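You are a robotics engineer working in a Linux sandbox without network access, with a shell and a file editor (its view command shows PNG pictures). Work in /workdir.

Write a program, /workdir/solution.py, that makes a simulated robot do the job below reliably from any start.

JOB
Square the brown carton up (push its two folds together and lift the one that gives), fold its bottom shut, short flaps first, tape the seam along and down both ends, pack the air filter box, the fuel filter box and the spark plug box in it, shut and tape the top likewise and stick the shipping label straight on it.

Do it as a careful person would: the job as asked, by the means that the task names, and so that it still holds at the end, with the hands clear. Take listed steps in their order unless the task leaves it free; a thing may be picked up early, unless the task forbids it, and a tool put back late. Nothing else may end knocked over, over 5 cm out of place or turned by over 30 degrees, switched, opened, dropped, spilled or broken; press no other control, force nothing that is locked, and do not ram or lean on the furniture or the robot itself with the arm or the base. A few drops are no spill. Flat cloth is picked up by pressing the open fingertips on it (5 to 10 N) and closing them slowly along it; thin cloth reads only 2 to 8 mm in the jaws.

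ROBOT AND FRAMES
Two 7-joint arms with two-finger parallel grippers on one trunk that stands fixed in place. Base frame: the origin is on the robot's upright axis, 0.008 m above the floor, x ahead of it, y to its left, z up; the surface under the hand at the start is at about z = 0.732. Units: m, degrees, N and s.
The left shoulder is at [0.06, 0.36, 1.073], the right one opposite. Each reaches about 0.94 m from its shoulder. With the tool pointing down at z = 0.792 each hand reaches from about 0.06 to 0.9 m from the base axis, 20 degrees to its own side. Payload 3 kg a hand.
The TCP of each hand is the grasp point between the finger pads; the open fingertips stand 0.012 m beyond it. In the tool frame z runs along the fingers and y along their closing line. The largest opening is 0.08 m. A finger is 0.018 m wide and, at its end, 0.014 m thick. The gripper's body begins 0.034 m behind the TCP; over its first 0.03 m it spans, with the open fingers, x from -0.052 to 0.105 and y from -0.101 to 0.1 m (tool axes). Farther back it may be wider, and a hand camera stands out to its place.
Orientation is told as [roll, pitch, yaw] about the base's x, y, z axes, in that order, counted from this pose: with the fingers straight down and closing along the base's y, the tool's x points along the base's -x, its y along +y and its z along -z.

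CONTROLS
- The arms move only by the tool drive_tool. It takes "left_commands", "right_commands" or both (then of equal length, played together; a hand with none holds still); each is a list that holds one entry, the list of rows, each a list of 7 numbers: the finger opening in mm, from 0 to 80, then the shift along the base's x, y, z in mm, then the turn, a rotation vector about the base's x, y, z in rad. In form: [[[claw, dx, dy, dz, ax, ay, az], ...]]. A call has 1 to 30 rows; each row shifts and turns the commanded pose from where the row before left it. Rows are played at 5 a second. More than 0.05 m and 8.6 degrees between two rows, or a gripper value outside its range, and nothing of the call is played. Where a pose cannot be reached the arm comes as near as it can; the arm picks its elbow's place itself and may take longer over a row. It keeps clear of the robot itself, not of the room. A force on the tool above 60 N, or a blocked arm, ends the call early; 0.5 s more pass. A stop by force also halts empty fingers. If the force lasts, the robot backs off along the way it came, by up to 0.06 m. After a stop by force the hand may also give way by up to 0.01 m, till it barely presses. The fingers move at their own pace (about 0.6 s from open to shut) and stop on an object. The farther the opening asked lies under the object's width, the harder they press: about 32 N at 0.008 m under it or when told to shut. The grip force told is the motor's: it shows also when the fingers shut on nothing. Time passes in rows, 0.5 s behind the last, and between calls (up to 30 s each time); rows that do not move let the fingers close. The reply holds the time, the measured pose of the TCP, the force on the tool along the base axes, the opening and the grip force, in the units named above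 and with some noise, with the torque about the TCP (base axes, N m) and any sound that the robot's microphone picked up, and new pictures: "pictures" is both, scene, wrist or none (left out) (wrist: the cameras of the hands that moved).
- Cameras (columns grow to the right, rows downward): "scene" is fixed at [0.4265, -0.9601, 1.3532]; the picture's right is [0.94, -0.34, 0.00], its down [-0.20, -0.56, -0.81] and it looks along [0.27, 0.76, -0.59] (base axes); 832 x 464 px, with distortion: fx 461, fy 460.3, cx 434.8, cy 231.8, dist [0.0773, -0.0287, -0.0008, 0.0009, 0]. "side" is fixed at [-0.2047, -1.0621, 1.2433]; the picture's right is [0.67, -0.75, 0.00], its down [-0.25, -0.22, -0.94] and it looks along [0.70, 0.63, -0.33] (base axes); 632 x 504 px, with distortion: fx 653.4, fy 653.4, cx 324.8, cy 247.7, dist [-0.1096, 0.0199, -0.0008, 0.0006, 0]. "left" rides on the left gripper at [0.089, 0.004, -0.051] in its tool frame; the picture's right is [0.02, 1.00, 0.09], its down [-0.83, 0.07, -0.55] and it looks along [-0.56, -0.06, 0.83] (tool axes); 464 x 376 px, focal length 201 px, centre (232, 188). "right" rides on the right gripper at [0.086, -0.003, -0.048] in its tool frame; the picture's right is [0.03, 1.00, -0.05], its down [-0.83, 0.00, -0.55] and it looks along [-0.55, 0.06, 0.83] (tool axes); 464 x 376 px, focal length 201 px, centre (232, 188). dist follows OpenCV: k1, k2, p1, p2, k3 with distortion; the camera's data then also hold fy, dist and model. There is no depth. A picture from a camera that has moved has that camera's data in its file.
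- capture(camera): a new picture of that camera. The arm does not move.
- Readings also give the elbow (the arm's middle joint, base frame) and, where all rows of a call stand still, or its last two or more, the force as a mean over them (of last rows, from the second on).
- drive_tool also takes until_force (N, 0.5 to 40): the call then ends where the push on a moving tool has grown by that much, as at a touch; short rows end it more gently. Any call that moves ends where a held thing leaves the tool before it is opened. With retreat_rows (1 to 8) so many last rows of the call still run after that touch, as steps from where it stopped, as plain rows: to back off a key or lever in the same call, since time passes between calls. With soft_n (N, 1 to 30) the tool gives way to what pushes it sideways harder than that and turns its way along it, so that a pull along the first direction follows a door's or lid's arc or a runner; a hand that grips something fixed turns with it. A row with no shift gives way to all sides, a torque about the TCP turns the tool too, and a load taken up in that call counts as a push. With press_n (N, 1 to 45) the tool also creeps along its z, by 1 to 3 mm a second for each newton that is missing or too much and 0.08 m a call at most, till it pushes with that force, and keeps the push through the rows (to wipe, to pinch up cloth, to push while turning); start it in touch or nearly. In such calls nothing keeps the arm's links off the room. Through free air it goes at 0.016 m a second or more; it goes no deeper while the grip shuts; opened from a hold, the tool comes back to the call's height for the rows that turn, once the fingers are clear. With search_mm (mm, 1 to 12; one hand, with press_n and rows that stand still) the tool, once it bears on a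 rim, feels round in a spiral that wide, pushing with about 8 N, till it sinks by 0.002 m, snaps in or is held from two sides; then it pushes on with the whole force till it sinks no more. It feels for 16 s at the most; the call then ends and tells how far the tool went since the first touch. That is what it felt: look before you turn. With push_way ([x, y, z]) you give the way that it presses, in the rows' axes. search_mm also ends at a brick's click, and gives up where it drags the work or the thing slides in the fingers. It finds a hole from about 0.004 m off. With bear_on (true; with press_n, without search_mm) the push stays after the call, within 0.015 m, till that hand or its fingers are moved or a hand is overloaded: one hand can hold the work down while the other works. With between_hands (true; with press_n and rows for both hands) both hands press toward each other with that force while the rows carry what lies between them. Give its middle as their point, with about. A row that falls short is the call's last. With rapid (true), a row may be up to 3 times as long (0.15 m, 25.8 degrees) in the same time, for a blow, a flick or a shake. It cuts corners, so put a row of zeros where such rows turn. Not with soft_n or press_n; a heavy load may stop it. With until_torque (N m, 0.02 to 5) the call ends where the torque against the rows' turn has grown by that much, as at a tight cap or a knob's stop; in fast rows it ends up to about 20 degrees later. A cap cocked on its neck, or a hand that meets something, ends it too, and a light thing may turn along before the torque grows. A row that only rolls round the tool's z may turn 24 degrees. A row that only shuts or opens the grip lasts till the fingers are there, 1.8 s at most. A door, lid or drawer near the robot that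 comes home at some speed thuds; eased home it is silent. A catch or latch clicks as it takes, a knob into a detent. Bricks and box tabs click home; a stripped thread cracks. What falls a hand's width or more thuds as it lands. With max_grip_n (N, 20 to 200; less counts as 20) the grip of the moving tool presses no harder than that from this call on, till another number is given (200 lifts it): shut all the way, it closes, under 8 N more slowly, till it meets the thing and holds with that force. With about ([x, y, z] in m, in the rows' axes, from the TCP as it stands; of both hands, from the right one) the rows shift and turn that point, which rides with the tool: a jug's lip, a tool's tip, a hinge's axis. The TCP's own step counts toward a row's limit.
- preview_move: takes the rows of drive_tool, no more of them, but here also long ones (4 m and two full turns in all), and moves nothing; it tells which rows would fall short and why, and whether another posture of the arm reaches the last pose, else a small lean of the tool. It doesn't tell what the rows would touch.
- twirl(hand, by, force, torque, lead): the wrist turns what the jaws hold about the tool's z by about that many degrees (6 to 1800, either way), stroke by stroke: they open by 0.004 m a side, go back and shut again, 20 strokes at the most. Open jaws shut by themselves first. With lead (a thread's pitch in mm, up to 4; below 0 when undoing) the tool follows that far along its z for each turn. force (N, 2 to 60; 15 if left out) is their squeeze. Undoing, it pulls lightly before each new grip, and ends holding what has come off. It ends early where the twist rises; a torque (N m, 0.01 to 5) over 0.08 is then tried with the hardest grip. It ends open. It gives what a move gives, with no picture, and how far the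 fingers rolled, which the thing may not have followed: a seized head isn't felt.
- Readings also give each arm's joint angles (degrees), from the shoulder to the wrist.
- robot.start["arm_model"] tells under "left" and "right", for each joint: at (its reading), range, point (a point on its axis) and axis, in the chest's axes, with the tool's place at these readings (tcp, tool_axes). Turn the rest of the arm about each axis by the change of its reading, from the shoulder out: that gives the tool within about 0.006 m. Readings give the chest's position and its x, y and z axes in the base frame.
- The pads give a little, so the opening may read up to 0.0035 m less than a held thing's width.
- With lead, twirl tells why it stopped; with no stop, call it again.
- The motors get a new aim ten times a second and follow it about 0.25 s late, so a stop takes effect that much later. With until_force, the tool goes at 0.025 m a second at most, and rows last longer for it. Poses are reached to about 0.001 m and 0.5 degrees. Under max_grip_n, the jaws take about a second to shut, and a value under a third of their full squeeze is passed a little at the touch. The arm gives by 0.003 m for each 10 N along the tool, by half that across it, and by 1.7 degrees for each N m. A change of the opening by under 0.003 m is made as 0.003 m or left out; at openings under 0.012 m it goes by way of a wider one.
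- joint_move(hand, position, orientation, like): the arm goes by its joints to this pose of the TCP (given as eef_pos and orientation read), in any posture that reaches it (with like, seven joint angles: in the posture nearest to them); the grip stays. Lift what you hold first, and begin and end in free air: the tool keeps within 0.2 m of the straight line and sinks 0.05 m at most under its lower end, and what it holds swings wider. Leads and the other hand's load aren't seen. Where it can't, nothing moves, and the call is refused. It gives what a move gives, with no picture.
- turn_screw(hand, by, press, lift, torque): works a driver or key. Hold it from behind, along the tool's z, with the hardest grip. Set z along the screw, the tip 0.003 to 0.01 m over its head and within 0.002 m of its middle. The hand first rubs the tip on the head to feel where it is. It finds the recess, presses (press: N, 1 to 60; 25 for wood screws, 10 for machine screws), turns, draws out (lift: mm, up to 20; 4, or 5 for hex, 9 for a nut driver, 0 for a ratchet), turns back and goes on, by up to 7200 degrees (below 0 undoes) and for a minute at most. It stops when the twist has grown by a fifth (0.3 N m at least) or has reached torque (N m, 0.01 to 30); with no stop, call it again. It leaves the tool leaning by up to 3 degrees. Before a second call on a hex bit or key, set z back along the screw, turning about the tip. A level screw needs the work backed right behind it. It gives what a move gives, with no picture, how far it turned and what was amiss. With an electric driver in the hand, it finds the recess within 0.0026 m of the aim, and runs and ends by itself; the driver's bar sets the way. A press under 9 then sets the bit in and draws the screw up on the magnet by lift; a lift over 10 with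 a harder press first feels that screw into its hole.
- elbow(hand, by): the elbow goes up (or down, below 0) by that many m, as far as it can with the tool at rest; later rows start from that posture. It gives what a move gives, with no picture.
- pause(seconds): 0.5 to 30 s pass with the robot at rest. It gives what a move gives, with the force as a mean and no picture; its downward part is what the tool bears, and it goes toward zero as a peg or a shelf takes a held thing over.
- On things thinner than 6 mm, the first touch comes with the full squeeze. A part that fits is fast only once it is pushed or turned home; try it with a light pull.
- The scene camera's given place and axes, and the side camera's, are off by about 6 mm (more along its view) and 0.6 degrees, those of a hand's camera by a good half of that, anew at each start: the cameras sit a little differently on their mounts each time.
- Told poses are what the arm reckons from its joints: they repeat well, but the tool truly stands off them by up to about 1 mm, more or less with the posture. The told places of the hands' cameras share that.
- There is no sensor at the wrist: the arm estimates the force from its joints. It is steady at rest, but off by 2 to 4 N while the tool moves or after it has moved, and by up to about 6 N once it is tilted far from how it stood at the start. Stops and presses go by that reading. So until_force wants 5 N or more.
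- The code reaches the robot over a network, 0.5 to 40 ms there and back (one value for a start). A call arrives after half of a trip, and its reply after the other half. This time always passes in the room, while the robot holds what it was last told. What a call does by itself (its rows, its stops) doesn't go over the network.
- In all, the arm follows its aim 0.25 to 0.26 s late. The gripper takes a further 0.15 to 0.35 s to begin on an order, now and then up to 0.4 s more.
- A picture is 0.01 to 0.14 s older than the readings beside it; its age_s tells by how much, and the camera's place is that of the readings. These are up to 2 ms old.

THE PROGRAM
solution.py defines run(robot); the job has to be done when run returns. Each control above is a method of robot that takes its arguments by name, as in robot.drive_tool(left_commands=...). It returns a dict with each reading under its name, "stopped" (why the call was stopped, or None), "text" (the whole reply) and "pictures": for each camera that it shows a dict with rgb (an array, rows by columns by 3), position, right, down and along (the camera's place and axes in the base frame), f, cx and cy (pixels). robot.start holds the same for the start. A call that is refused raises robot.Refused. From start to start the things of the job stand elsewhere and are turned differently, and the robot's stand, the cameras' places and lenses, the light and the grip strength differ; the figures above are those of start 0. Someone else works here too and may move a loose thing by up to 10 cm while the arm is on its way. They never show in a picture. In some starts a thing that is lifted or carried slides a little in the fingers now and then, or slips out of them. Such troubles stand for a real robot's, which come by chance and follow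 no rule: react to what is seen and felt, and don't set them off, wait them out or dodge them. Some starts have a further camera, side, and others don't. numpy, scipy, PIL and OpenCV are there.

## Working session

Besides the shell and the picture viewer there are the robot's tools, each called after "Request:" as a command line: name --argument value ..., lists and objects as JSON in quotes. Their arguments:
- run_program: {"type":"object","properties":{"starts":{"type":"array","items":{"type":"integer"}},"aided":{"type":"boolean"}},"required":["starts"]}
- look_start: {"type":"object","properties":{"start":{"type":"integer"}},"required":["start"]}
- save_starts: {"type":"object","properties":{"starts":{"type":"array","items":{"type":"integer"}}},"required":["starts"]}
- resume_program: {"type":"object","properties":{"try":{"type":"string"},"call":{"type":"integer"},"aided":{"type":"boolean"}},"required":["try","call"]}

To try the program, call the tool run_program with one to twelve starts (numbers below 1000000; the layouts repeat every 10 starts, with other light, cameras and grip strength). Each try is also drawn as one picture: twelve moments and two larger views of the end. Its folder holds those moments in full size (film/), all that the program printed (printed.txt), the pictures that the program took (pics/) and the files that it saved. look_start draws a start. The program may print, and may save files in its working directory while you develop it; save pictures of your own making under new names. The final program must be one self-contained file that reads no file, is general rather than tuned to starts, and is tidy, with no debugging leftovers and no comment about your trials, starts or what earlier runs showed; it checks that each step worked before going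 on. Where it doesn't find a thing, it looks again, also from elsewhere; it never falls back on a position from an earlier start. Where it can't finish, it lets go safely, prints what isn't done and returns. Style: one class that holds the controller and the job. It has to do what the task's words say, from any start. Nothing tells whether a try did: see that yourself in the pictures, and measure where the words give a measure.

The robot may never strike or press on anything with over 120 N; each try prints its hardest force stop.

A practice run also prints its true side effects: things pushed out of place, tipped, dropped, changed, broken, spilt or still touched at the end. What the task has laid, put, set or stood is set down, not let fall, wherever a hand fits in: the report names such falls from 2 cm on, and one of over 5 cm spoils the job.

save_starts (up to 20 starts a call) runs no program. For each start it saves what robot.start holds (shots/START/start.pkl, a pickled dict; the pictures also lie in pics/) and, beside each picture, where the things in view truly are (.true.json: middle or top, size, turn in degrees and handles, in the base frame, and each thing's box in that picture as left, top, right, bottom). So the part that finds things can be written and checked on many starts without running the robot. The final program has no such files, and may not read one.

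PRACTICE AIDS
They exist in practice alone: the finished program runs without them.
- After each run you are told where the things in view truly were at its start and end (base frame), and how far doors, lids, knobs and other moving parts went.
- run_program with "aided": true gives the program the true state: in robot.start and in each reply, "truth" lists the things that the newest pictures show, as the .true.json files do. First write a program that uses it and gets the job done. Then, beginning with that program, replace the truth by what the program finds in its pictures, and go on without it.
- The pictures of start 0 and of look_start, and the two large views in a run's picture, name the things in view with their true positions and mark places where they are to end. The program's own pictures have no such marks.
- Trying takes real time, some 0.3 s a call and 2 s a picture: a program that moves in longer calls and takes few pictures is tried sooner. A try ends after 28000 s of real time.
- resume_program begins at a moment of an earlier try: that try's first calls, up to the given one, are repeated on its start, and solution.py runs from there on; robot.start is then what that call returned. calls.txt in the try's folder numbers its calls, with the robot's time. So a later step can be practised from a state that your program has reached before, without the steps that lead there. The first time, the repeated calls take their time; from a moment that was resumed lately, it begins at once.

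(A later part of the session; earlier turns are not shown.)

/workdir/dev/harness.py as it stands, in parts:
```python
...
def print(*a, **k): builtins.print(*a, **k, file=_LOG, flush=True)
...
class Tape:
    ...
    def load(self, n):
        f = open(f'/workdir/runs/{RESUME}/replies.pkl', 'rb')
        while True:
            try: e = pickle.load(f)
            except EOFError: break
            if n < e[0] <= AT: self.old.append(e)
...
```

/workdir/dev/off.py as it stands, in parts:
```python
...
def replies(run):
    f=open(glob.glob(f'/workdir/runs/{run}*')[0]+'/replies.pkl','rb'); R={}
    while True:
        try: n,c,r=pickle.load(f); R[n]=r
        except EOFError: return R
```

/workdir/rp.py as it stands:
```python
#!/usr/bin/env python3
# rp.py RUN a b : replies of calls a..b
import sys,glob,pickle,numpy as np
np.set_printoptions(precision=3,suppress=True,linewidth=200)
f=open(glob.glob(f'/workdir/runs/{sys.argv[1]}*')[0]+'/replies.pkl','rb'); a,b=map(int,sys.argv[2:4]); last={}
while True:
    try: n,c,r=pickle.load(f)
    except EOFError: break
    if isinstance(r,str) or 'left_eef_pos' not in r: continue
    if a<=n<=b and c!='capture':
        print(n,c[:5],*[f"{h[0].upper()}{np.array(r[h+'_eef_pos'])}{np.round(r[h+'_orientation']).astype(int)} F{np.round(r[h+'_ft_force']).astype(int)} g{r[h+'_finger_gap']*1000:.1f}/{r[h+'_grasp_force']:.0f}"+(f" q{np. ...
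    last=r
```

```bash
cd /workdir && ls && cat build.sh && wc -l src/*.py && grep -n "def grip_gently" -A60 src/g_handling.py
```

```text
__pycache__
build.sh
dev
gp.py
lg.sh
lg2.sh
mk.sh
mont.py
pics
rp.py
runs
shots
sm.sh
solution.py
src
start0
summ.py
tp.py
tw.py
#!/bin/sh
# build.sh            -> clean solution.py
# build.sh FIRST LAST [RUN|-] [TRIES] [extra.py] -> with the dev harness
cd /workdir; cat src/*.py > solution.py
if [ -n "$1" ]; then
  R=""; [ -n "$3" ] && [ "$3" != "-" ] && R=$(basename $(ls -d runs/$3* | head -1))
  cat dev/harness.py $5 >> solution.py
  echo "FIRST, LAST, RESUME, TRIES, AT = $1, $2, '$R', ${4:-0}, ${AT:-0}" >> solution.py
  [ -n "$R" ] && python3 -c "import pickle;print('$R call',pickle.load(open('runs/$R/step$1.pkl','rb'))['n'])"
fi
python3 -m py_compile solution.py
   248 src/a_base.py
   210 src/b_paths.py
   322 src/c_vision.py
   194 src/d_control.py
   275 src/e_seeing.py
   165 src/f_planning.py
   199 src/g_handling.py
   520 src/h_job.py
  2133 total
11:    def grip_gently(self, hand, width):
12-        """Shuts the jaws on a light box a millimetre farther each time, till they just hold it.
13-
14-        They go by whole millimetres from where they stand; easing the order off at once keeps them from pressing on.
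15-        """
16-        point, reached, holds = self.aimed[hand], 1.02 * width + 1.2, 0
17-        for _ in range(12):
18-            self.grip(hand, width + 6)
19-            target = 1000 * self.gap(hand) - round(1000 * self.gap(hand) - reached + 1)
20-            self.move({hand: [(point[0], point[1] @ turn(Y, 1.15), target - 1), opened(point, target + 0.3)]}, hold=3)
21-            reached, holds = 1000 * self.gap(hand), holds + (self.squeeze(hand) > 1.5)
22-            if holds == 2 or self.squeeze(hand) > 4:
23-                return
24-
25-    def reach_for(self, name, choose):
26-        """Sets the open fingers round a thing, by the grip that choose() gives for it as it lies. Returns the hand and the grip."""
27-        doubted, confirmed = None, False
28-        for _ in range(8):
29-            hand, grip = choose()
30-            planned, stance = within(self.frames[name], grip), self.stances[name]
31-            self.travel(hand, [opened(raised(hand, planned, planned[0][2] + 0.09), 80), planned])
32-            if not self.locate(name, [self.picture(hand)]) and not confirmed:
33-                self.find(name)
34-                confirmed = apart(within(self.frames[name], grip), planned) < 0.01
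35-                continue
36-            goal = within(self.frames[name], grip)
37-            if apart(goal, planned) > 0.025 or stance != self.stances[name]:
38-                continue
39-            self.move({hand: [shifted(goal, 0.03 * Z)]})
40-            if self.move({hand: [goal]}, until_force=10):
41-                raise RuntimeError(f'the fingers met something over the {name}')
42-            if doubted and apart(doubted, goal) < 0.005 or not self.has_moved(name, self.picture(hand)):
43-                return hand, grip
44-            doubted = goal
45-            self.nudge(hand, 0.05 * Z, slack=0.05)
46-        raise RuntimeError(f'the {name} does not stay where it is seen')
47-
48-    def take(self, name, choose):
49-        """Grips a thing and lifts it. Returns the hand."""
50-        hand, grip = self.reach_for(name, choose)
51-        _, axes, half = self.model(name, self.forms[name])[1][0]
52-        width = 2000 * np.abs(axes[1]) @ half
53-        if name in GOODS:
54-            self.grip_gently(hand, width)
55-        else:
56-            self.grip(hand, 0)
57-        if self.squeeze(hand) < 1 or not 0.6 * width < 1000 * self.gap(hand) < width + 22:
58-            raise RuntimeError(f'the fingers missed the {name}')
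59-        self.held[hand] = name, settled(grip)
60-        self.homes.setdefault(name, self.frames[name])
61-        self.nudge(hand, 0.025 * Z, step=0.01)
62-        return hand
63-
64-    def best_grip(self, name, bias):
65-        """The easiest hand and grip for a thing; a bias adds to the cost of each way to take it."""
66-        grips = self.grips(name)
67-        costs = self.grip_costs(grips, self.frames[name], self.obstacles(name)) + [bias(*grip) for grip in grips]
68-        if costs.min() > IMPOSSIBLE:
69-            raise RuntimeError(f'the {name} cannot be got at')
70-        return grips[costs.argmin()][:2]
71-
```

```bash
cd /workdir && grep -n "def grip_gently" -A45 dev/src_130/g_handling.py; cat dev/gs.py; cat dev/gl.py
```

```text
11:    def grip_gently(self, hand, width):
12-        """Shuts the jaws on a light box a little farther each time, till they just hold it.
13-
14-        They go by whole millimetres from where they stand; easing the order off at once keeps them from pressing on.
15-        """
16-        point, target = self.aimed[hand], 1.02 * width
17-        for _ in range(12):
18-            self.grip(hand, width + 6)
19-            target = 1000 * self.gap(hand) - np.ceil(1000 * self.gap(hand) - target + 0.3)
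20-            self.move({hand: [(point[0], point[1] @ turn(Y, 1.15), target), opened(point, target + 1.3)]}, hold=3)
21-            if self.squeeze(hand) > 2.2:
22-                return
23-
24-    def reach_for(self, name, choose):
25-        """Sets the open fingers round a thing, by the grip that choose() gives for it as it lies. Returns the hand and the grip."""
26-        doubted, confirmed = None, False
27-        for _ in range(8):
28-            hand, grip = choose()
29-            planned, stance = within(self.frames[name], grip), self.stances[name]
30-            self.travel(hand, [opened(raised(hand, planned, planned[0][2] + 0.09), 80), planned])
31-            if not self.locate(name, [self.picture(hand)]) and not confirmed:
32-                self.find(name)
33-                confirmed = apart(within(self.frames[name], grip), planned) < 0.01
34-                continue
35-            goal = within(self.frames[name], grip)
36-            if apart(goal, planned) > 0.025 or stance != self.stances[name]:
37-                continue
38-            self.move({hand: [shifted(goal, 0.03 * Z)]})
39-            if self.move({hand: [goal]}, until_force=10):
40-                raise RuntimeError(f'the fingers met something over the {name}')
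41-            if doubted and apart(doubted, goal) < 0.005 or not self.has_moved(name, self.picture(hand)):
42-                return hand, grip
43-            doubted = goal
44-            self.nudge(hand, 0.05 * Z, slack=0.05)
45-        raise RuntimeError(f'the {name} does not stay where it is seen')
46-
47-    def take(self, name, choose):
48-        """Grips a thing and lifts it. Returns the hand."""
49-        hand, grip = self.reach_for(name, choose)
50-        _, axes, half = self.model(name, self.forms[name])[1][0]
51-        width = 2000 * np.abs(axes[1]) @ half
52-        if name in GOODS:
53-            self.grip_gently(hand, width)
54-        else:
55-            self.grip(hand, 0)
56-        if self.squeeze(hand) < 1 or not 0.6 * width < 1000 * self.gap(hand) < width + 22:
# gs.py NNN.. : gentle grips: the staircase (gap/force), duration of the last step, least force in the carry, slips
import sys,glob,pickle,numpy as np
rows=[]
for d in sorted(sum((glob.glob(f'/workdir/runs/{a}*') for a in sys.argv[1:]),[])):
    try: f=open(d+'/replies.pkl','rb')
    except OSError: continue
    R=[]
    while True:
        try: n,c,r=pickle.load(f)
        except EOFError: break
        if not isinstance(r,str) and c!='capture' and 'left_eef_pos' in r: R.append((n,c,{k:v for k,v in r.items() if k not in('pictures','truth')}))
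    for h in('left','right'):
        g=np.array([r[h+'_finger_gap']*1000 for _,_,r in R]); F=np.array([r[h+'_grasp_force'] for _,_,r in R]); t=np.array([r['t'] for _,_,r in R]); P=np.array([r[h+'_eef_pos'] for _,_,r in R])
        i=1
        while i<len(R)-1:
            def closing(i): return i<len(R) and 3.5<g[i-1]-g[i]<13 and 20<g[i]<62 and np.abs(P[i]-P[i-1]).max()<0.002 and R[i][1]=='drive_tool' and P[i][2]<0.9
            if closing(i):
                S=[i]
                while closing(S[-1]+2): S.append(S[-1]+2)
                e=S[-1]; k=e
                while k+1<len(R) and abs(g[k+1]-g[e])<3 and not 'left the tool' in (R[k][2]['stopped'] or ''): k+=1
                rows.append(dict(run=d[14:],n=R[e][0],h=h[0],full=F.max(),steps=[(g[s-1],g[s],F[s],t[s]-t[s-1]) for s in S],Fmin=F[e:k+1].min(),Fmed=np.median(F[e:k+1]),slip='left the tool' in (R[k][2]['stopped'] or ''),crack=any('crack' in R[s][2]['text'] for s in range(i,k+1))))
                i=e
            i+=1
pickle.dump(rows,open('/tmp/gs.pkl','wb')); print(len(rows))
import pickle,numpy as np,sys
rows=pickle.load(open('/tmp/gs.pkl','rb'))
for r in rows:
    if len(sys.argv)>1 or r['slip'] or r['crack'] or len(r['steps'])>5 or r['steps'][-1][2]>6: print(r['run'],r['n'],r['h'],' '.join('%.1f>%.1f/%.1f(%.1f)'%s for s in r['steps'][-4:]),len(r['steps']),'Fmed %.1f'%r['Fmed'],'SLIP'*r['slip'],'CRACK'*r['crack'])
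```

```bash
cd /workdir && ls runs | sed 's/_.*//' | uniq | tail -40 | tr '\n' ' '; python3 dev/gs.py 134; python3 dev/gl.py all | cut -c1-150
```

```text
096 097 098 099 100 101 102 103 104 105 106 107 108 109 110 111 112 113 114 115 116 117 118 119 120 121 122 123 124 125 126 127 128 129 130 131 132 133 134 135 58
134_start150 64 l 58.0>52.0/0.1(1.5) 58.0>51.3/1.1(1.5) 58.3>51.0/2.2(1.5) 58.0>50.8/2.9(1.5) 5 Fmed 3.0  
134_start150 479 l 58.0>52.0/0.0(1.5) 58.0>51.3/0.8(1.5) 57.3>51.0/2.9(1.5) 58.0>50.8/2.6(1.5) 5 Fmed 2.9  
134_start150 90 r 45.0>40.0/0.1(1.5) 45.0>39.3/1.0(1.5) 45.3>39.0/2.7(1.5) 45.0>38.9/3.1(1.5) 4 Fmed 3.1  
134_start150 155 r 31.9>27.0/0.0(1.5) 31.9>26.2/0.4(1.6) 32.3>26.1/2.1(1.5) 32.1>26.0/2.6(1.6) 4 Fmed 2.6  
134_start150 443 r 31.9>27.0/0.0(1.5) 31.9>26.2/0.7(1.5) 32.3>26.1/3.6(1.6) 32.1>26.0/2.4(1.5) 4 Fmed 2.7  
134_start150 512 r 44.9>39.9/0.3(1.5) 44.9>39.1/1.3(1.6) 45.1>38.9/2.0(1.5) 44.9>38.9/3.4(1.5) 4 Fmed 2.9  
134_start151 59 l 57.0>51.9/0.1(1.6) 57.0>51.0/0.3(1.5) 57.0>50.7/4.9(1.5) 3 Fmed 4.6  
134_start151 84 l 44.7>39.9/0.0(1.5) 44.7>39.0/0.5(1.6) 45.0>38.7/5.6(1.5) 3 Fmed 4.9  
134_start151 387 l 32.1>26.1/0.5(1.5) 32.1>25.8/4.9(1.6) 2 Fmed 4.8  
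134_start151 430 l 57.0>51.9/0.0(1.5) 57.0>51.0/0.1(1.6) 57.0>50.7/4.8(1.5) 3 Fmed 4.5  
134_start151 462 l 44.7>39.9/0.1(1.5) 44.7>39.0/0.4(1.6) 45.0>38.7/5.3(1.5) 3 Fmed 5.1  
134_start151 105 r 31.8>25.8/0.8(1.5) 31.8>25.8/5.4(1.5) 2 Fmed 5.1  
134_start152 58 l 56.9>52.9/0.2(1.5) 56.9>52.1/0.5(1.5) 57.1>52.1/6.2(1.5) 3 Fmed 6.1  
134_start152 78 l 44.9>39.9/0.0(1.5) 44.9>39.7/5.1(1.5) 2 Fmed 5.1  
134_start152 422 l 31.9>27.1/0.1(1.5) 31.9>26.5/2.5(1.5) 32.3>26.2/6.3(1.5) 3 Fmed 5.9  
134_start152 452 l 56.9>52.9/0.0(1.5) 56.9>52.1/0.7(1.5) 57.1>52.1/6.5(1.5) 3 Fmed 5.8  
134_start152 480 l 44.9>39.9/0.0(1.5) 44.9>39.7/4.8(1.6) 2 Fmed 4.8  
134_start153 66 l 34.0>29.0/0.1(1.5) 34.0>28.3/1.7(1.5) 34.4>28.3/4.5(1.5) 3 Fmed 4.5  
134_start153 90 l 61.9>57.1/0.1(1.5) 61.9>56.0/0.1(1.6) 61.9>55.4/2.3(1.5) 61.6>55.4/4.1(1.5) 4 Fmed 3.8  
134_start153 125 l 48.1>43.0/0.0(1.5) 48.1>42.5/1.7(1.5) 48.4>42.3/3.9(1.5) 3 Fmed 4.0  
134_start153 408 l 34.0>29.2/0.0(1.5) 34.0>28.3/1.3(1.5) 34.4>28.3/4.0(1.6) 34.2>28.3/4.6(1.5) 4 Fmed 4.4  
134_start153 442 l 61.6>56.5/0.1(1.5) 61.6>55.6/0.1(1.6) 61.7>55.4/3.8(1.5) 61.4>55.4/4.2(1.5) 4 Fmed 4.2  
134_start153 473 l 48.1>43.0/0.1(1.5) 48.1>42.5/2.0(1.5) 48.4>42.3/3.6(1.5) 3 Fmed 3.7  
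134_start154 60 l 60.1>55.1/0.0(1.5) 60.1>54.1/0.1(1.6) 60.1>53.5/3.3(1.6) 60.7>53.5/4.1(1.5) 4 Fmed 4.5  
134_start154 82 l 46.9>41.9/0.0(1.5) 46.9>40.9/0.2(1.5) 46.9>40.9/4.2(1.5) 3 Fmed 4.0  
134_start154 390 l 33.7>27.7/0.1(1.6) 33.7>27.4/3.1(1.6) 33.3>27.1/5.0(1.6) 3 Fmed 4.9  
134_start154 422 l 59.7>55.4/0.0(1.5) 59.7>54.5/0.3(1.5) 59.7>53.8/0.5(1.6) 59.7>53.5/4.2(1.6) 4 Fmed 3.8  
134_start154 456 l 46.9>41.9/0.0(1.5) 46.9>40.9/0.1(1.5) 46.9>40.9/3.9(1.6) 46.9>40.9/4.6(1.6) 4 Fmed 4.6  
134_start155 61 l 63.9>58.9/0.0(1.5) 63.9>58.3/0.3(1.5) 64.2>57.7/2.2(1.5) 63.9>57.7/2.8(1.5) 4 Fmed 2.7  
134_start155 88 l 49.6>44.6/0.0(1.5) 49.6>44.3/1.4(1.6) 50.2>44.0/3.1(1.5) 50.2>44.0/3.3(1.5) 5 Fmed 3.2  
134_start155 120 l 35.0>30.1/0.0(1.5) 35.0>29.5/1.6(1.6) 35.7>29.5/3.0(1.5) 3 Fmed 2.9  
134_start155 419 l 35.0>29.8/0.0(1.5) 35.0>29.5/2.4(1.5) 35.7>25.4/20.1(2.2) 3 Fmed 20.1  CRACK
134_start155 452 l 35.0>27.0/0.1(1.5) 35.0>26.4/0.5(1.5) 35.3>26.0/3.2(1.6) 35.0>26.0/3.2(1.5) 7 Fmed 3.2  
134_start155 485 l 63.9>58.9/0.1(1.6) 63.9>58.3/0.8(1.5) 64.2>57.7/1.6(1.5) 63.9>57.7/3.1(1.6) 4 Fmed 2.8  
134_start155 520 l 49.6>44.6/0.1(1.5) 49.6>44.3/1.5(1.5) 50.2>44.0/3.1(1.6) 50.2>44.0/3.0(1.5) 5 Fmed 3.2  
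134_start156 60 l 33.7>28.6/0.1(1.5) 33.7>27.5/0.1(1.5) 33.7>27.5/1.6(1.6) 33.7>27.2/21.0(2.3) 4 Fmed 21.5  
134_start156 97 l 46.6>41.5/0.1(1.5) 46.6>41.1/1.1(1.5) 47.3>41.1/2.3(1.6) 47.3>41.1/2.3(1.5) 4 Fmed 2.2  
134_start156 381 l 33.7>28.9/0.1(1.5) 33.7>27.9/0.1(1.6) 33.7>27.5/1.4(1.5) 33.7>27.2/21.3(1.5) 4 Fmed 21.6  
134_start156 413 l 59.8>55.1/0.0(1.5) 59.8>54.1/0.5(1.6) 60.2>54.1/2.3(1.5) 59.8>54.1/1.7(1.5) 4 Fmed 2.2  
134_start156 447 l 46.9>42.2/0.0(1.6) 46.9>41.1/1.2(1.5) 47.3>41.1/2.0(1.5) 47.3>41.1/2.3(1.6) 4 Fmed 2.2  
134_start157 60 l 63.9>59.0/0.1(1.6) 63.9>58.5/1.5(1.5) 63.6>58.5/3.4(1.6) 64.4>58.3/3.0(1.5) 4 Fmed 2.7  
134_start157 84 l 50.0>45.1/0.1(1.5) 50.0>44.5/2.3(1.5) 50.7>44.5/2.8(1.5) 3 Fmed 2.7  
134_start157 142 l 36.0>29.9/0.1(1.5) 36.0>29.8/2.6(1.5) 35.9>29.8/3.3(1.6) 3 Fmed 2.8  
134_start157 419 l 36.0>29.9/0.0(1.6) 36.0>29.8/2.8(1.5) 35.9>29.8/2.9(1.6) 3 Fmed 3.0  
134_start157 451 l 63.8>59.8/0.1(1.5) 63.8>58.8/0.3(1.5) 63.8>58.5/2.2(1.6) 63.4>58.3/2.9(1.5) 4 Fmed 2.7  
134_start157 484 l 50.0>45.1/0.2(1.5) 50.0>44.5/1.4(1.6) 50.7>44.5/2.2(1.5) 50.7>44.5/3.5(1.6) 4 Fmed 3.2  
134_start158 61 l 58.9>54.1/0.0(1.5) 58.9>53.1/0.0(1.6) 58.9>52.8/2.4(1.5) 58.9>52.8/2.6(1.5) 4 Fmed 2.4  
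134_start158 85 l 32.6>27.8/0.1(1.6) 32.6>26.9/0.2(1.5) 33.0>26.9/2.2(1.5) 32.6>26.9/2.5(1.5) 4 Fmed 2.5  
134_start158 422 l 32.0>27.2/0.1(1.5) 32.0>26.9/1.9(1.5) 33.0>26.9/2.3(1.6) 3 Fmed 2.3  
134_start158 455 l 58.9>54.1/0.1(1.5) 58.9>53.1/0.0(1.5) 58.9>52.8/1.9(1.6) 58.9>52.8/2.9(1.5) 4 Fmed 2.8  
134_start158 122 r 46.1>41.0/0.0(1.5) 46.1>40.3/1.2(1.5) 45.4>40.3/2.3(1.5) 45.4>40.3/2.3(1.5) 4 Fmed 2.3  
134_start158 488 r 46.1>41.0/0.1(1.5) 46.1>40.3/1.4(1.5) 45.4>40.3/2.0(1.5) 45.4>40.3/2.8(1.6) 4 Fmed 2.6  
134_start159 63 l 65.0>60.0/0.1(1.5) 65.0>59.0/0.2(1.5) 65.0>58.8/2.5(1.5) 64.8>58.8/2.9(1.5) 5 Fmed 2.7  
134_start159 102 l 36.0>31.0/0.0(1.5) 36.0>30.0/0.4(1.5) 36.0>30.0/2.5(1.5) 36.0>30.0/2.5(1.5) 4 Fmed 2.6  
134_start159 139 l 50.9>46.1/0.0(1.5) 50.9>45.1/0.5(1.5) 51.1>45.1/2.4(1.5) 50.9>45.1/2.7(1.5) 5 Fmed 2.8  
134_start159 426 l 36.0>31.0/0.0(1.5) 36.0>30.0/0.2(1.5) 36.0>30.0/2.2(1.5) 36.0>30.0/3.1(1.5) 4 Fmed 3.0  
134_start159 460 l 65.0>60.0/0.0(1.5) 65.0>59.0/0.1(1.5) 65.0>58.8/2.4(2.3) 64.8>58.8/2.5(1.5) 5 Fmed 2.8  
134_start159 493 l 50.9>45.8/0.1(1.5) 50.9>45.1/0.6(1.5) 51.1>45.1/2.3(1.5) 50.9>45.1/2.8(1.5) 4 Fmed 2.8  
```

```bash
cd /workdir && cat solution.py; cat runs/135*/printed.txt | cut -c1-160 | head -100
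```

```text
import numpy as np
def run(robot):
    last=[robot.start]
    def go(rows,**k):
        r=robot.drive_tool(left_commands=[rows],**k); dt=r['t']-last[0]['t']; last[0]=r
        return r['left_finger_gap']*1000,r['left_grasp_force'],dt
    def row(o,a=0): return [float(o),0,0,0,0,0,a]
    for name,lead in (('lead 1.3',1.3),('lead 0',0)):
        print(name)
        for N in np.arange(27.8,25.9,-0.15):
            out=[]
            for _ in range(4):
                g0=go([row(33.7)]*3,max_grip_n=200)[0]
                out.append('%.1f>%.1f/%.1f(%.1f)'%(g0,*go([row(N-lead,0.02),row(N,-0.02)]+[row(N)]*3)))
            print('%.2f'%N,*out)
lead 1.3
27.80 33.7>27.5/0.0(2.0) 33.7>27.5/0.1(1.5) 33.7>27.5/0.1(1.6) 33.7>27.5/0.1(1.5)
27.65 33.7>27.5/0.0(1.5) 33.7>27.5/0.0(1.5) 33.7>27.5/0.0(1.5) 33.7>27.5/0.0(1.6)
27.50 33.7>27.5/0.0(1.5) 33.7>27.5/0.1(1.5) 33.7>27.5/0.0(1.6) 33.7>27.9/0.1(1.5)
27.35 33.7>27.9/0.0(1.5) 33.7>27.9/0.1(1.5) 33.7>27.9/0.1(1.5) 33.7>27.9/0.1(1.6)
27.20 33.7>27.5/1.7(1.5) 33.7>27.5/0.1(1.5) 33.7>27.5/0.1(1.6) 33.7>27.5/0.4(1.5)
27.05 33.7>27.5/2.3(1.6) 33.7>27.2/21.7(2.1) 33.3>27.2/21.4(2.0) 33.3>27.2/22.0(2.1)
26.90 34.3>27.5/2.1(2.1) 33.7>27.5/2.5(1.5) 33.7>27.5/2.3(1.5) 33.7>27.5/1.7(1.6)
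26.75 33.7>27.5/1.6(1.5) 33.7>27.5/1.7(1.6) 33.7>27.5/2.8(1.5) 33.7>27.5/2.6(1.5)
26.60 33.7>27.5/2.7(1.6) 33.7>27.5/1.7(1.5) 33.7>27.5/1.9(1.5) 33.7>27.5/2.4(1.6)
26.45 33.7>27.5/2.4(1.5) 33.7>27.5/2.0(1.6) 33.7>27.5/2.0(1.5) 33.7>27.5/2.5(1.5)
26.30 33.7>27.5/4.8(2.1) 33.7>27.5/4.2(2.0) 33.7>27.5/4.3(2.0) 33.7>27.5/4.5(2.1)
26.15 33.7>27.5/4.2(2.1) 33.7>27.5/4.3(2.0) 33.7>27.5/4.6(2.0) 33.7>27.5/4.1(2.1)
26.00 33.7>27.5/5.8(1.5) 33.3>27.5/5.8(1.5) 33.3>27.5/6.8(2.1) 33.3>27.5/6.9(1.5)
lead 0
27.80 33.3>27.5/0.2(1.5) 33.7>27.5/0.1(1.6) 33.7>27.5/0.0(1.5) 33.7>27.5/0.1(1.5)
27.65 33.7>27.5/0.2(1.5) 33.7>27.5/0.0(1.5) 33.7>27.5/0.1(1.6) 33.7>27.5/0.0(1.5)
27.50 33.7>27.5/0.1(1.5) 33.7>27.5/0.1(1.6) 33.7>27.5/0.1(1.5) 33.7>27.5/0.2(1.6)
27.35 33.7>27.5/0.2(1.5) 33.7>27.5/0.1(1.5) 33.7>27.5/0.1(1.6) 33.7>27.5/0.0(1.5)
27.20 33.7>27.5/1.7(1.5) 33.7>27.5/0.3(1.5) 33.7>27.5/0.0(1.5) 33.7>27.2/21.7(1.3)
27.05 33.3>27.2/22.0(1.5) 34.3>27.2/20.9(1.2) 34.3>27.2/21.7(1.5) 34.3>27.2/21.4(1.2)
26.90 34.3>27.2/22.0(2.1) 34.3>27.5/2.3(2.9) 33.7>27.5/2.6(1.6) 33.7>27.5/2.8(1.5)
26.75 33.7>27.5/2.1(1.5) 33.7>27.5/2.5(1.6) 33.7>27.5/1.9(1.5) 33.7>27.5/2.5(1.6)
26.60 33.7>27.5/2.7(1.6) 33.7>27.5/2.2(1.5) 33.7>27.5/2.6(1.6) 33.7>27.5/2.4(1.5)
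26.45 33.7>27.5/2.5(1.5) 33.7>27.5/1.9(1.6) 33.7>27.5/2.5(1.5) 33.7>27.5/3.0(1.6)
26.30 33.7>27.5/4.9(2.0) 33.3>27.5/4.3(2.0) 33.7>27.5/4.6(2.1) 33.7>27.5/4.3(2.1)
26.15 33.7>27.5/4.5(2.0) 33.7>27.5/4.0(2.0) 33.7>27.5/4.6(2.1) 33.7>27.5/4.6(2.1)
26.00 33.7>27.5/6.5(1.5) 33.7>27.5/5.8(1.5) 33.3>27.5/6.3(1.5) 33.3>27.5/6.2(1.5)
```

```bash
cd /workdir && python3 dev/gs.py 12 130; python3 dev/gl.py all | grep -E "start143|start128|CRACK|/[1-9][0-9]\.[0-9]\(" | cut -c1-170; grep -c . runs/135*/calls.txt; grep -i stop runs/135*/calls.txt | head -3; tail -5 runs/135*/calls.txt | cut -c1-200
```

```text
188
123_start128 55 l 58.0>52.2/1.9(1.5) 58.3>51.5/2.1(1.5) 58.5>50.8/1.6(1.5) 57.8>50.2/2.3(1.5) 5 Fmed 2.3  
123_start128 79 l 32.0>26.9/0.1(1.6) 32.0>26.3/2.1(1.5) 32.3>25.6/2.1(1.5) 32.6>25.0/3.2(1.5) 4 Fmed 2.8  
123_start128 409 l 31.8>26.8/0.2(1.5) 31.8>25.9/0.2(1.5) 31.8>25.0/1.8(1.6) 32.0>24.4/2.9(1.5) 4 Fmed 2.5  
123_start128 440 l 57.8>52.7/0.1(1.6) 57.8>51.7/0.1(1.5) 57.8>50.8/1.0(1.5) 57.8>50.0/2.3(1.5) 4 Fmed 2.3  
123_start128 121 r 45.4>38.6/2.0(1.5) 45.6>38.0/1.4(1.6) 45.9>37.2/2.0(1.5) 46.2>36.9/3.9(1.5) 7 Fmed 4.0  
123_start128 479 r 46.0>39.0/0.1(1.6) 46.0>38.0/0.1(1.5) 46.0>37.2/1.5(1.5) 45.2>36.9/3.3(1.5) 6 Fmed 4.0  
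130_start143 58 l 33.8>28.9/0.0(1.5) 33.8>28.1/1.8(1.5) 34.2>28.1/4.4(1.5) 3 Fmed 4.5  
130_start143 105 l 61.9>57.0/0.1(1.5) 61.9>55.9/0.1(1.5) 61.9>55.5/1.3(1.6) 61.6>54.7/8.1(2.0) 4 Fmed 8.2  
130_start143 140 l 48.6>43.7/0.1(1.5) 48.6>42.6/0.0(1.5) 48.6>42.2/2.3(1.5) 3 Fmed 2.7  
130_start143 421 l 34.6>29.6/0.0(1.5) 34.6>28.5/0.0(1.5) 34.6>28.1/2.9(1.5) 3 Fmed 3.3  
130_start143 469 l 61.6>51.7/0.0(1.5) 61.6>50.5/0.0(1.5) 61.6>49.8/1.7(1.5) 61.9>49.8/4.5(1.5) 9 Fmed 3.8  CRACK
130_start143 500 l 48.6>43.7/0.1(1.5) 48.6>42.6/0.1(1.5) 48.6>42.2/3.2(1.5) 3 Fmed 3.1  
263
259 429.4 s drive_tool
260 430.7 s drive_tool
261 432.2 s drive_tool
262 433.6 s drive_tool
263 435.1 s drive_tool
```

```bash
cd /workdir && grep -n "crack" runs/130_start143/printed.txt | head -3 | cut -c1-200; ./rp.py 130_start143 440 456 q | cut -c1-170; grep -n "def grip\b" -A12 src/d_control.py
```

```text
440 joint L[0.593 0.038 1.047][  2 -24 -67] F[ 0 -1  0] g80.2/0 q[ 35   6  -5 121  23  34 -54] R[ 0.599 -0.224  1.05 ][ -7 -23  64] F[-2  0  0] g80.2/0 q[ 13  -5   0 134 
442 joint L[0.586 0.562 1.005][  2 -24 -67] F[0 1 1] g80.2/0 q[ -22    7   -5  121   30   56 -112] 
444 joint R[0.591 0.302 1.008][ -7 -23  64] F[0 0 0] g80.2/0 q[ 52  50   0  60  -2  46 -10] 
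446 joint R[ 0.45 -0.42  1.04][0 0 0] F[ 0 -1 -1] g80.2/0 q[ -3 -25  -5 149  -3  56  -6] 
447 joint L[0.66  0.436 0.866][   0   27 -112] F[0 1 0] g80.2/0 q[ -2  24  -2 120 -48  32 -76] 
449 drive L[0.662 0.434 0.806][   0   27 -112] F[0 1 2] g80.2/0 q[ -1  32  -5 118 -53  27 -70] 
450 drive L[0.662 0.433 0.776][   0   27 -112] F[0 1 1] g80.2/0 q[  0  37  -6 116 -55  25 -67] 
452 drive L[0.662 0.433 0.776][   0   27 -112] F[0 1 1] g61.9/0 q[  0  37  -6 116 -55  25 -67] 
453 drive L[0.663 0.434 0.776][   0   27 -112] F[0 0 0] g57.0/0 q[  0  37  -6 116 -55  25 -66] 
454 drive L[0.663 0.434 0.776][   0   27 -112] F[0 1 0] g61.9/0 q[  0  37  -6 116 -55  25 -66] 
455 drive L[0.662 0.434 0.776][   0   27 -112] F[-1  0  0] g55.9/0 q[  0  37  -6 116 -55  25 -66] 
456 drive L[0.662 0.433 0.776][   0   27 -112] F[-1  0  1] g61.9/0 q[  0  37  -6 116 -55  25 -66] 
103:    def grip(self, hand, opening, force=200):
104-        self.move({hand: [opened(self.aimed[hand], opening)]}, hold=2, max_grip_n=force)
105-
106-    def obstacles(self, *left_out):
107-        return [box for name, boxes in self.boxes.items() if name not in left_out for box in boxes]
108-
109-    def arm(self, hand, joints):
110-        """The spheres of an arm with what it holds, for each row of joints. The gun is given room to sag in the fingers."""
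111-        load = ()
112-        if hand in self.held:
113-            name, grip = self.held[hand]
114-            load = np.vstack([filled(within(inverse(grip), box)) for box in self.model(name, self.forms[name])[2]])
115-            if name == 'gun':
```

```bash
cd /workdir && ./rp.py 130_start143 457 470 q | sed 's/L\[.*F\[[^]]*\]//; s/q\[.*\]//' | cut -c1-120
```

```text
457 drive  g80.2/0  
458 drive  g61.6/0  
459 drive  g53.6/0   heard: crack
460 drive  g61.6/0  
461 drive  g52.4/0  
462 drive  g61.6/0  
463 drive  g51.7/0  
464 drive  g61.6/0  
465 drive  g50.5/0  
466 drive  g61.6/0  
467 drive  g49.8/2  
468 drive  g61.9/0  
469 drive  g49.8/4  
470 drive  g49.8/4  
```

```bash
cd /workdir && python3 - <<'E'
import pickle
f=open('runs/130_start143/replies.pkl','rb')
while True:
    try: n,c,r=pickle.load(f)
    except EOFError: break
    if (98<=n<=107 or 452<=n<=463) and not isinstance(r,str) and 'left_finger_gap' in r: print(n,c,'%.2f'%r['t'],'%.2f'%(1000*r['left_finger_gap']),r['left_grasp_force'],r['stopped'],[l for l in r['text'].split('\n') if 'heard' in l or 'finger' in l.lower() and 'gap' not in l])
E
```

```text
98 drive_tool 192.20 61.90 0.1 None []
99 drive_tool 193.70 57.00 0.1 None []
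100 drive_tool 195.20 61.90 0.1 None []
101 drive_tool 196.70 55.90 0.1 None []
102 drive_tool 198.20 61.90 0.0 None []
103 drive_tool 199.80 55.50 1.3 None []
104 drive_tool 201.10 61.60 0.0 None []
105 drive_tool 203.10 54.70 8.1 None []
106 drive_tool 204.20 54.70 8.9 None []
107 drive_tool 205.10 54.70 8.5 None []
452 drive_tool 951.90 61.90 0.1 None []
453 drive_tool 953.40 57.00 0.1 None []
454 drive_tool 954.70 61.90 0.1 None []
455 drive_tool 956.20 55.90 0.1 None []
456 drive_tool 957.70 61.90 0.1 None []
457 drive_tool 959.20 55.50 2.1 None []
458 drive_tool 960.50 61.60 0.2 None []
459 drive_tool 962.70 53.60 0.0 None ['heard: crack']
460 drive_tool 964.20 61.60 0.1 None []
461 drive_tool 965.70 52.40 0.0 None []
462 drive_tool 967.20 61.60 0.1 None []
463 drive_tool 968.70 51.70 0.0 None []
```

```bash
cd /workdir && python3 dev/gs.py 10 11 12 130 134 >/dev/null; python3 - <<'E'
import pickle,numpy as np
rows=pickle.load(open('/tmp/gs.pkl','rb'))
print(len(rows))
# per start: k, and box stiffness guess from successive contact readings; phase error of stand-off after contact
import collections
K=collections.defaultdict(list); ph=[]; dd=collections.defaultdict(list)
for r in rows:
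    st=r['run'].split('start')[1]; K[st].append(r['full'])
    S=r['steps']
    for a,b in zip(S,S[1:]):
        if a[2]>0.9 and b[2]<12:
            ph.append(((b[0]-a[1]+0.5)%1)-0.5); dd[st].append((a[1]-b[1],b[2]-a[2]))
print('phase',np.histogram(ph,bins=np.arange(-.55,.6,.1))[0])
out=[]
for st in K:
    if dd[st]:
        d=np.array(dd[st]); out.append((max(K[st]),d[:,0].mean(),d[:,1].mean(),len(d),st))
print(' | '.join('%s k%.0f d%.2f dF%.1f'%(o[4],*o[:3]) for o in sorted(out)))
E
```

```text
419
phase [  0   1   4  10  63 100  60  26   1   0   0]
139 k17 d0.10 dF1.0 | 35 k20 d0.50 dF1.9 | 34 k20 d0.50 dF2.2 | 116 k20 d0.00 dF1.5 | 105 k21 d0.26 dF2.2 | 107 k22 d0.12 dF1.8 | 103 k22 d0.10 dF2.1 | 156 k22 d0.00 dF0.3 | 39 k23 d0.00 dF0.8 | 31 k23 d0.20 dF1.8 | 136 k23 d0.00 dF1.5 | 115 k24 d0.21 dF1.5 | 145 k24 d0.25 dF1.6 | 112 k24 d0.17 dF1.8 | 140 k25 d0.23 dF1.4 | 147 k26 d0.21 dF2.6 | 155 k26 d0.07 dF0.9 | 126 k26 d0.20 dF1.5 | 159 k27 d0.00 dF0.4 | 158 k27 d0.00 dF0.6 | 157 k27 d0.05 dF0.7 | 132 k28 d0.30 dF1.7 | 129 k29 d0.30 dF1.7 | 133 k29 d0.08 dF1.7 | 37 k29 d0.00 dF1.9 | 113 k30 d0.40 dF1.3 | 153 k32 d0.06 dF1.7 | 150 k33 d0.17 dF0.6 | 125 k33 d0.25 dF4.0 | 119 k34 d0.00 dF2.7 | 127 k35 d0.33 dF2.9 | 135 k36 d0.08 dF3.7 | 111 k36 d0.40 dF2.2 | 106 k37 d0.17 dF2.3 | 148 k39 d0.30 dF3.7 | 154 k40 d0.10 dF1.1 | 131 k41 d0.00 dF2.2 | 138 k42 d0.30 dF4.7 | 149 k43 d0.42 dF0.9 | 143 k43 d0.68 dF2.5 | 102 k43 d0.00 dF3.2 | 130 k44 d0.20 dF1.9 | 109 k44 d0.20 dF3.3 | 104 k44 d0.00 dF3.5 | 110 k46 d0.20 dF2.1 | 124 k46 d0.40 dF2.1 | 134 k46 d0.40 dF2.3 | 123 k48 d0.00 dF3.1 | 101 k49 d0.33 dF1.5 | 142 k50 d0.37 dF2.8 | 108 k51 d0.00 dF3.0 | 146 k52 d0.30 dF3.1 | 137 k56 d0.00 dF4.2 | 118 k58 d0.20 dF3.9 | 100 k58 d0.43 dF1.9 | 38 k60 d0.10 dF3.5 | 152 k60 d0.30 dF3.8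 | 144 k61 d0.00 dF3.6 | 120 k63 d0.06 dF3.5 | 114 k66 d0.30 dF3.4 | 128 k69 d0.61 dF0.7
```

```bash
cd /workdir && cat > dev/mc.py <<'E'
import numpy as np,itertools
rng=np.random.default_rng(0)
def sim(rule,n=20000):
    rng=np.random.default_rng(1); trips=cr=0; Fs=[];ns=[]
    for _ in range(n):
        k=np.exp(rng.uniform(np.log(1.8),np.log(6.8))); kb=np.exp(rng.normal(np.log(9),.75)); q=rng.choice([.1,.31,.35]); s=k/(k+kb)
        W=30+rng.uniform(); rd=lambda x:round(x/q)*q
        gap=34+rng.uniform(); reached=rd(gap); mem={'holds':0,'F':0}; trip=False
        for i in range(12):
            so=gap+6+(rng.normal(0,.1) if mem['F']>.9 else 0); g=rd(so)
            N=rule[0](g,reached,k,mem); T=so+round(N-so)
            st=lambda T:T if T>W else W-s*(W-T)
            gap=st(T); F=k*(gap-T)
            if F>2 and rd(gap)-N<.52: trip=True;break
            if rd(gap)-N>1.08:
                T-=1; gap=st(T); F=k*(gap-T)
                if F>2 and rd(gap)-N<.52: trip=True;break
            reached=rd(gap); Fr=abs(F+rng.normal(0,.4 if F>0 else .05)); mem['F']=Fr; mem['holds']+=Fr>1.5
            if rule[1](Fr,mem): break
        if trip: trips+=1; cr+=kb*4.2<k*6+2
        else: Fs.append(F); ns.append(i)
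    return 'trip %.2f%% crack %.2f%% F pct1,10,50,99 %s steps %.1f max %d'%(100*trips/n,100*cr/n,np.percentile(Fs,[1,10,50,99]).round(1),np.mean(ns),max(ns))
T=lambda g,r:g-round(g-r+1)
if __name__=='__main__':
  print('current',sim((lambda g,r,k,m:T(g,r)+.3,lambda F,m:m['holds']==2 or F>4)))
  for stop in(1.5,1.8,2.2):
    S=lambda F,m:F>stop or m['holds']==2
    for c in(0,.1,.25): print(stop,'c',c,sim((lambda g,r,k,m:T(g,r)-c,S)))
    for mm in(1.05,1.25): print(stop,'m',mm,sim((lambda g,r,k,m:np.clip(r-mm,T(g,r)-.25,T(g,r)+.25),S)))
    print(stop,'byk',sim((lambda g,r,k,m:np.clip(r-(1.05 if k<3.3 else 1.4),T(g,r)-.25,T(g,r)+.25),S)))
E
python3 dev/mc.py
```

```text
current trip 67.12% crack 24.02% F pct1,10,50,99 [1.6 1.8 2.2 5.6] steps 5.5 max 11
1.5 c 0 trip 16.71% crack 9.42% F pct1,10,50,99 [1.  1.5 2.2 5.4] steps 4.3 max 10
1.5 c 0.1 trip 6.75% crack 4.23% F pct1,10,50,99 [1.  1.5 2.4 7.1] steps 4.2 max 10
1.5 c 0.25 trip 0.66% crack 0.41% F pct1,10,50,99 [1.  1.6 2.5 7.9] steps 4.2 max 10
1.5 m 1.05 trip 8.96% crack 5.54% F pct1,10,50,99 [1.  1.5 2.2 4.8] steps 4.3 max 10
1.5 m 1.25 trip 0.67% crack 0.43% F pct1,10,50,99 [1.  1.6 2.5 7.6] steps 4.2 max 10
1.5 byk trip 0.80% crack 0.51% F pct1,10,50,99 [1.  1.6 2.2 7.6] steps 4.3 max 10
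1.8 c 0 trip 17.94% crack 10.27% F pct1,10,50,99 [1.3 1.7 2.4 5.8] steps 4.5 max 11
1.8 c 0.1 trip 7.47% crack 4.88% F pct1,10,50,99 [1.3 1.8 2.7 7.3] steps 4.4 max 11
1.8 c 0.25 trip 0.59% crack 0.40% F pct1,10,50,99 [1.3 1.8 2.8 8.1] steps 4.4 max 11
1.8 m 1.05 trip 9.15% crack 6.03% F pct1,10,50,99 [1.3 1.7 2.4 5. ] steps 4.5 max 11
1.8 m 1.25 trip 0.61% crack 0.41% F pct1,10,50,99 [1.3 1.8 2.8 7.7] steps 4.4 max 11
1.8 byk trip 0.73% crack 0.45% F pct1,10,50,99 [1.3 1.8 2.4 8. ] steps 4.5 max 11
2.2 c 0 trip 18.74% crack 11.25% F pct1,10,50,99 [1.6 1.9 2.7 6.3] steps 4.7 max 11
2.2 c 0.1 trip 7.75% crack 5.08% F pct1,10,50,99 [1.6 2.  3.1 8. ] steps 4.6 max 11
2.2 c 0.25 trip 0.77% crack 0.47% F pct1,10,50,99 [1.6 2.1 3.2 8.5] steps 4.6 max 11
2.2 m 1.05 trip 9.82% crack 6.25% F pct1,10,50,99 [1.6 1.9 2.6 5.1] steps 4.8 max 11
2.2 m 1.25 trip 0.79% crack 0.51% F pct1,10,50,99 [1.6 2.1 3.2 8.2] steps 4.6 max 11
2.2 byk trip 0.65% crack 0.41% F pct1,10,50,99 [1.6 1.9 2.6 8.6] steps 4.7 max 11
```

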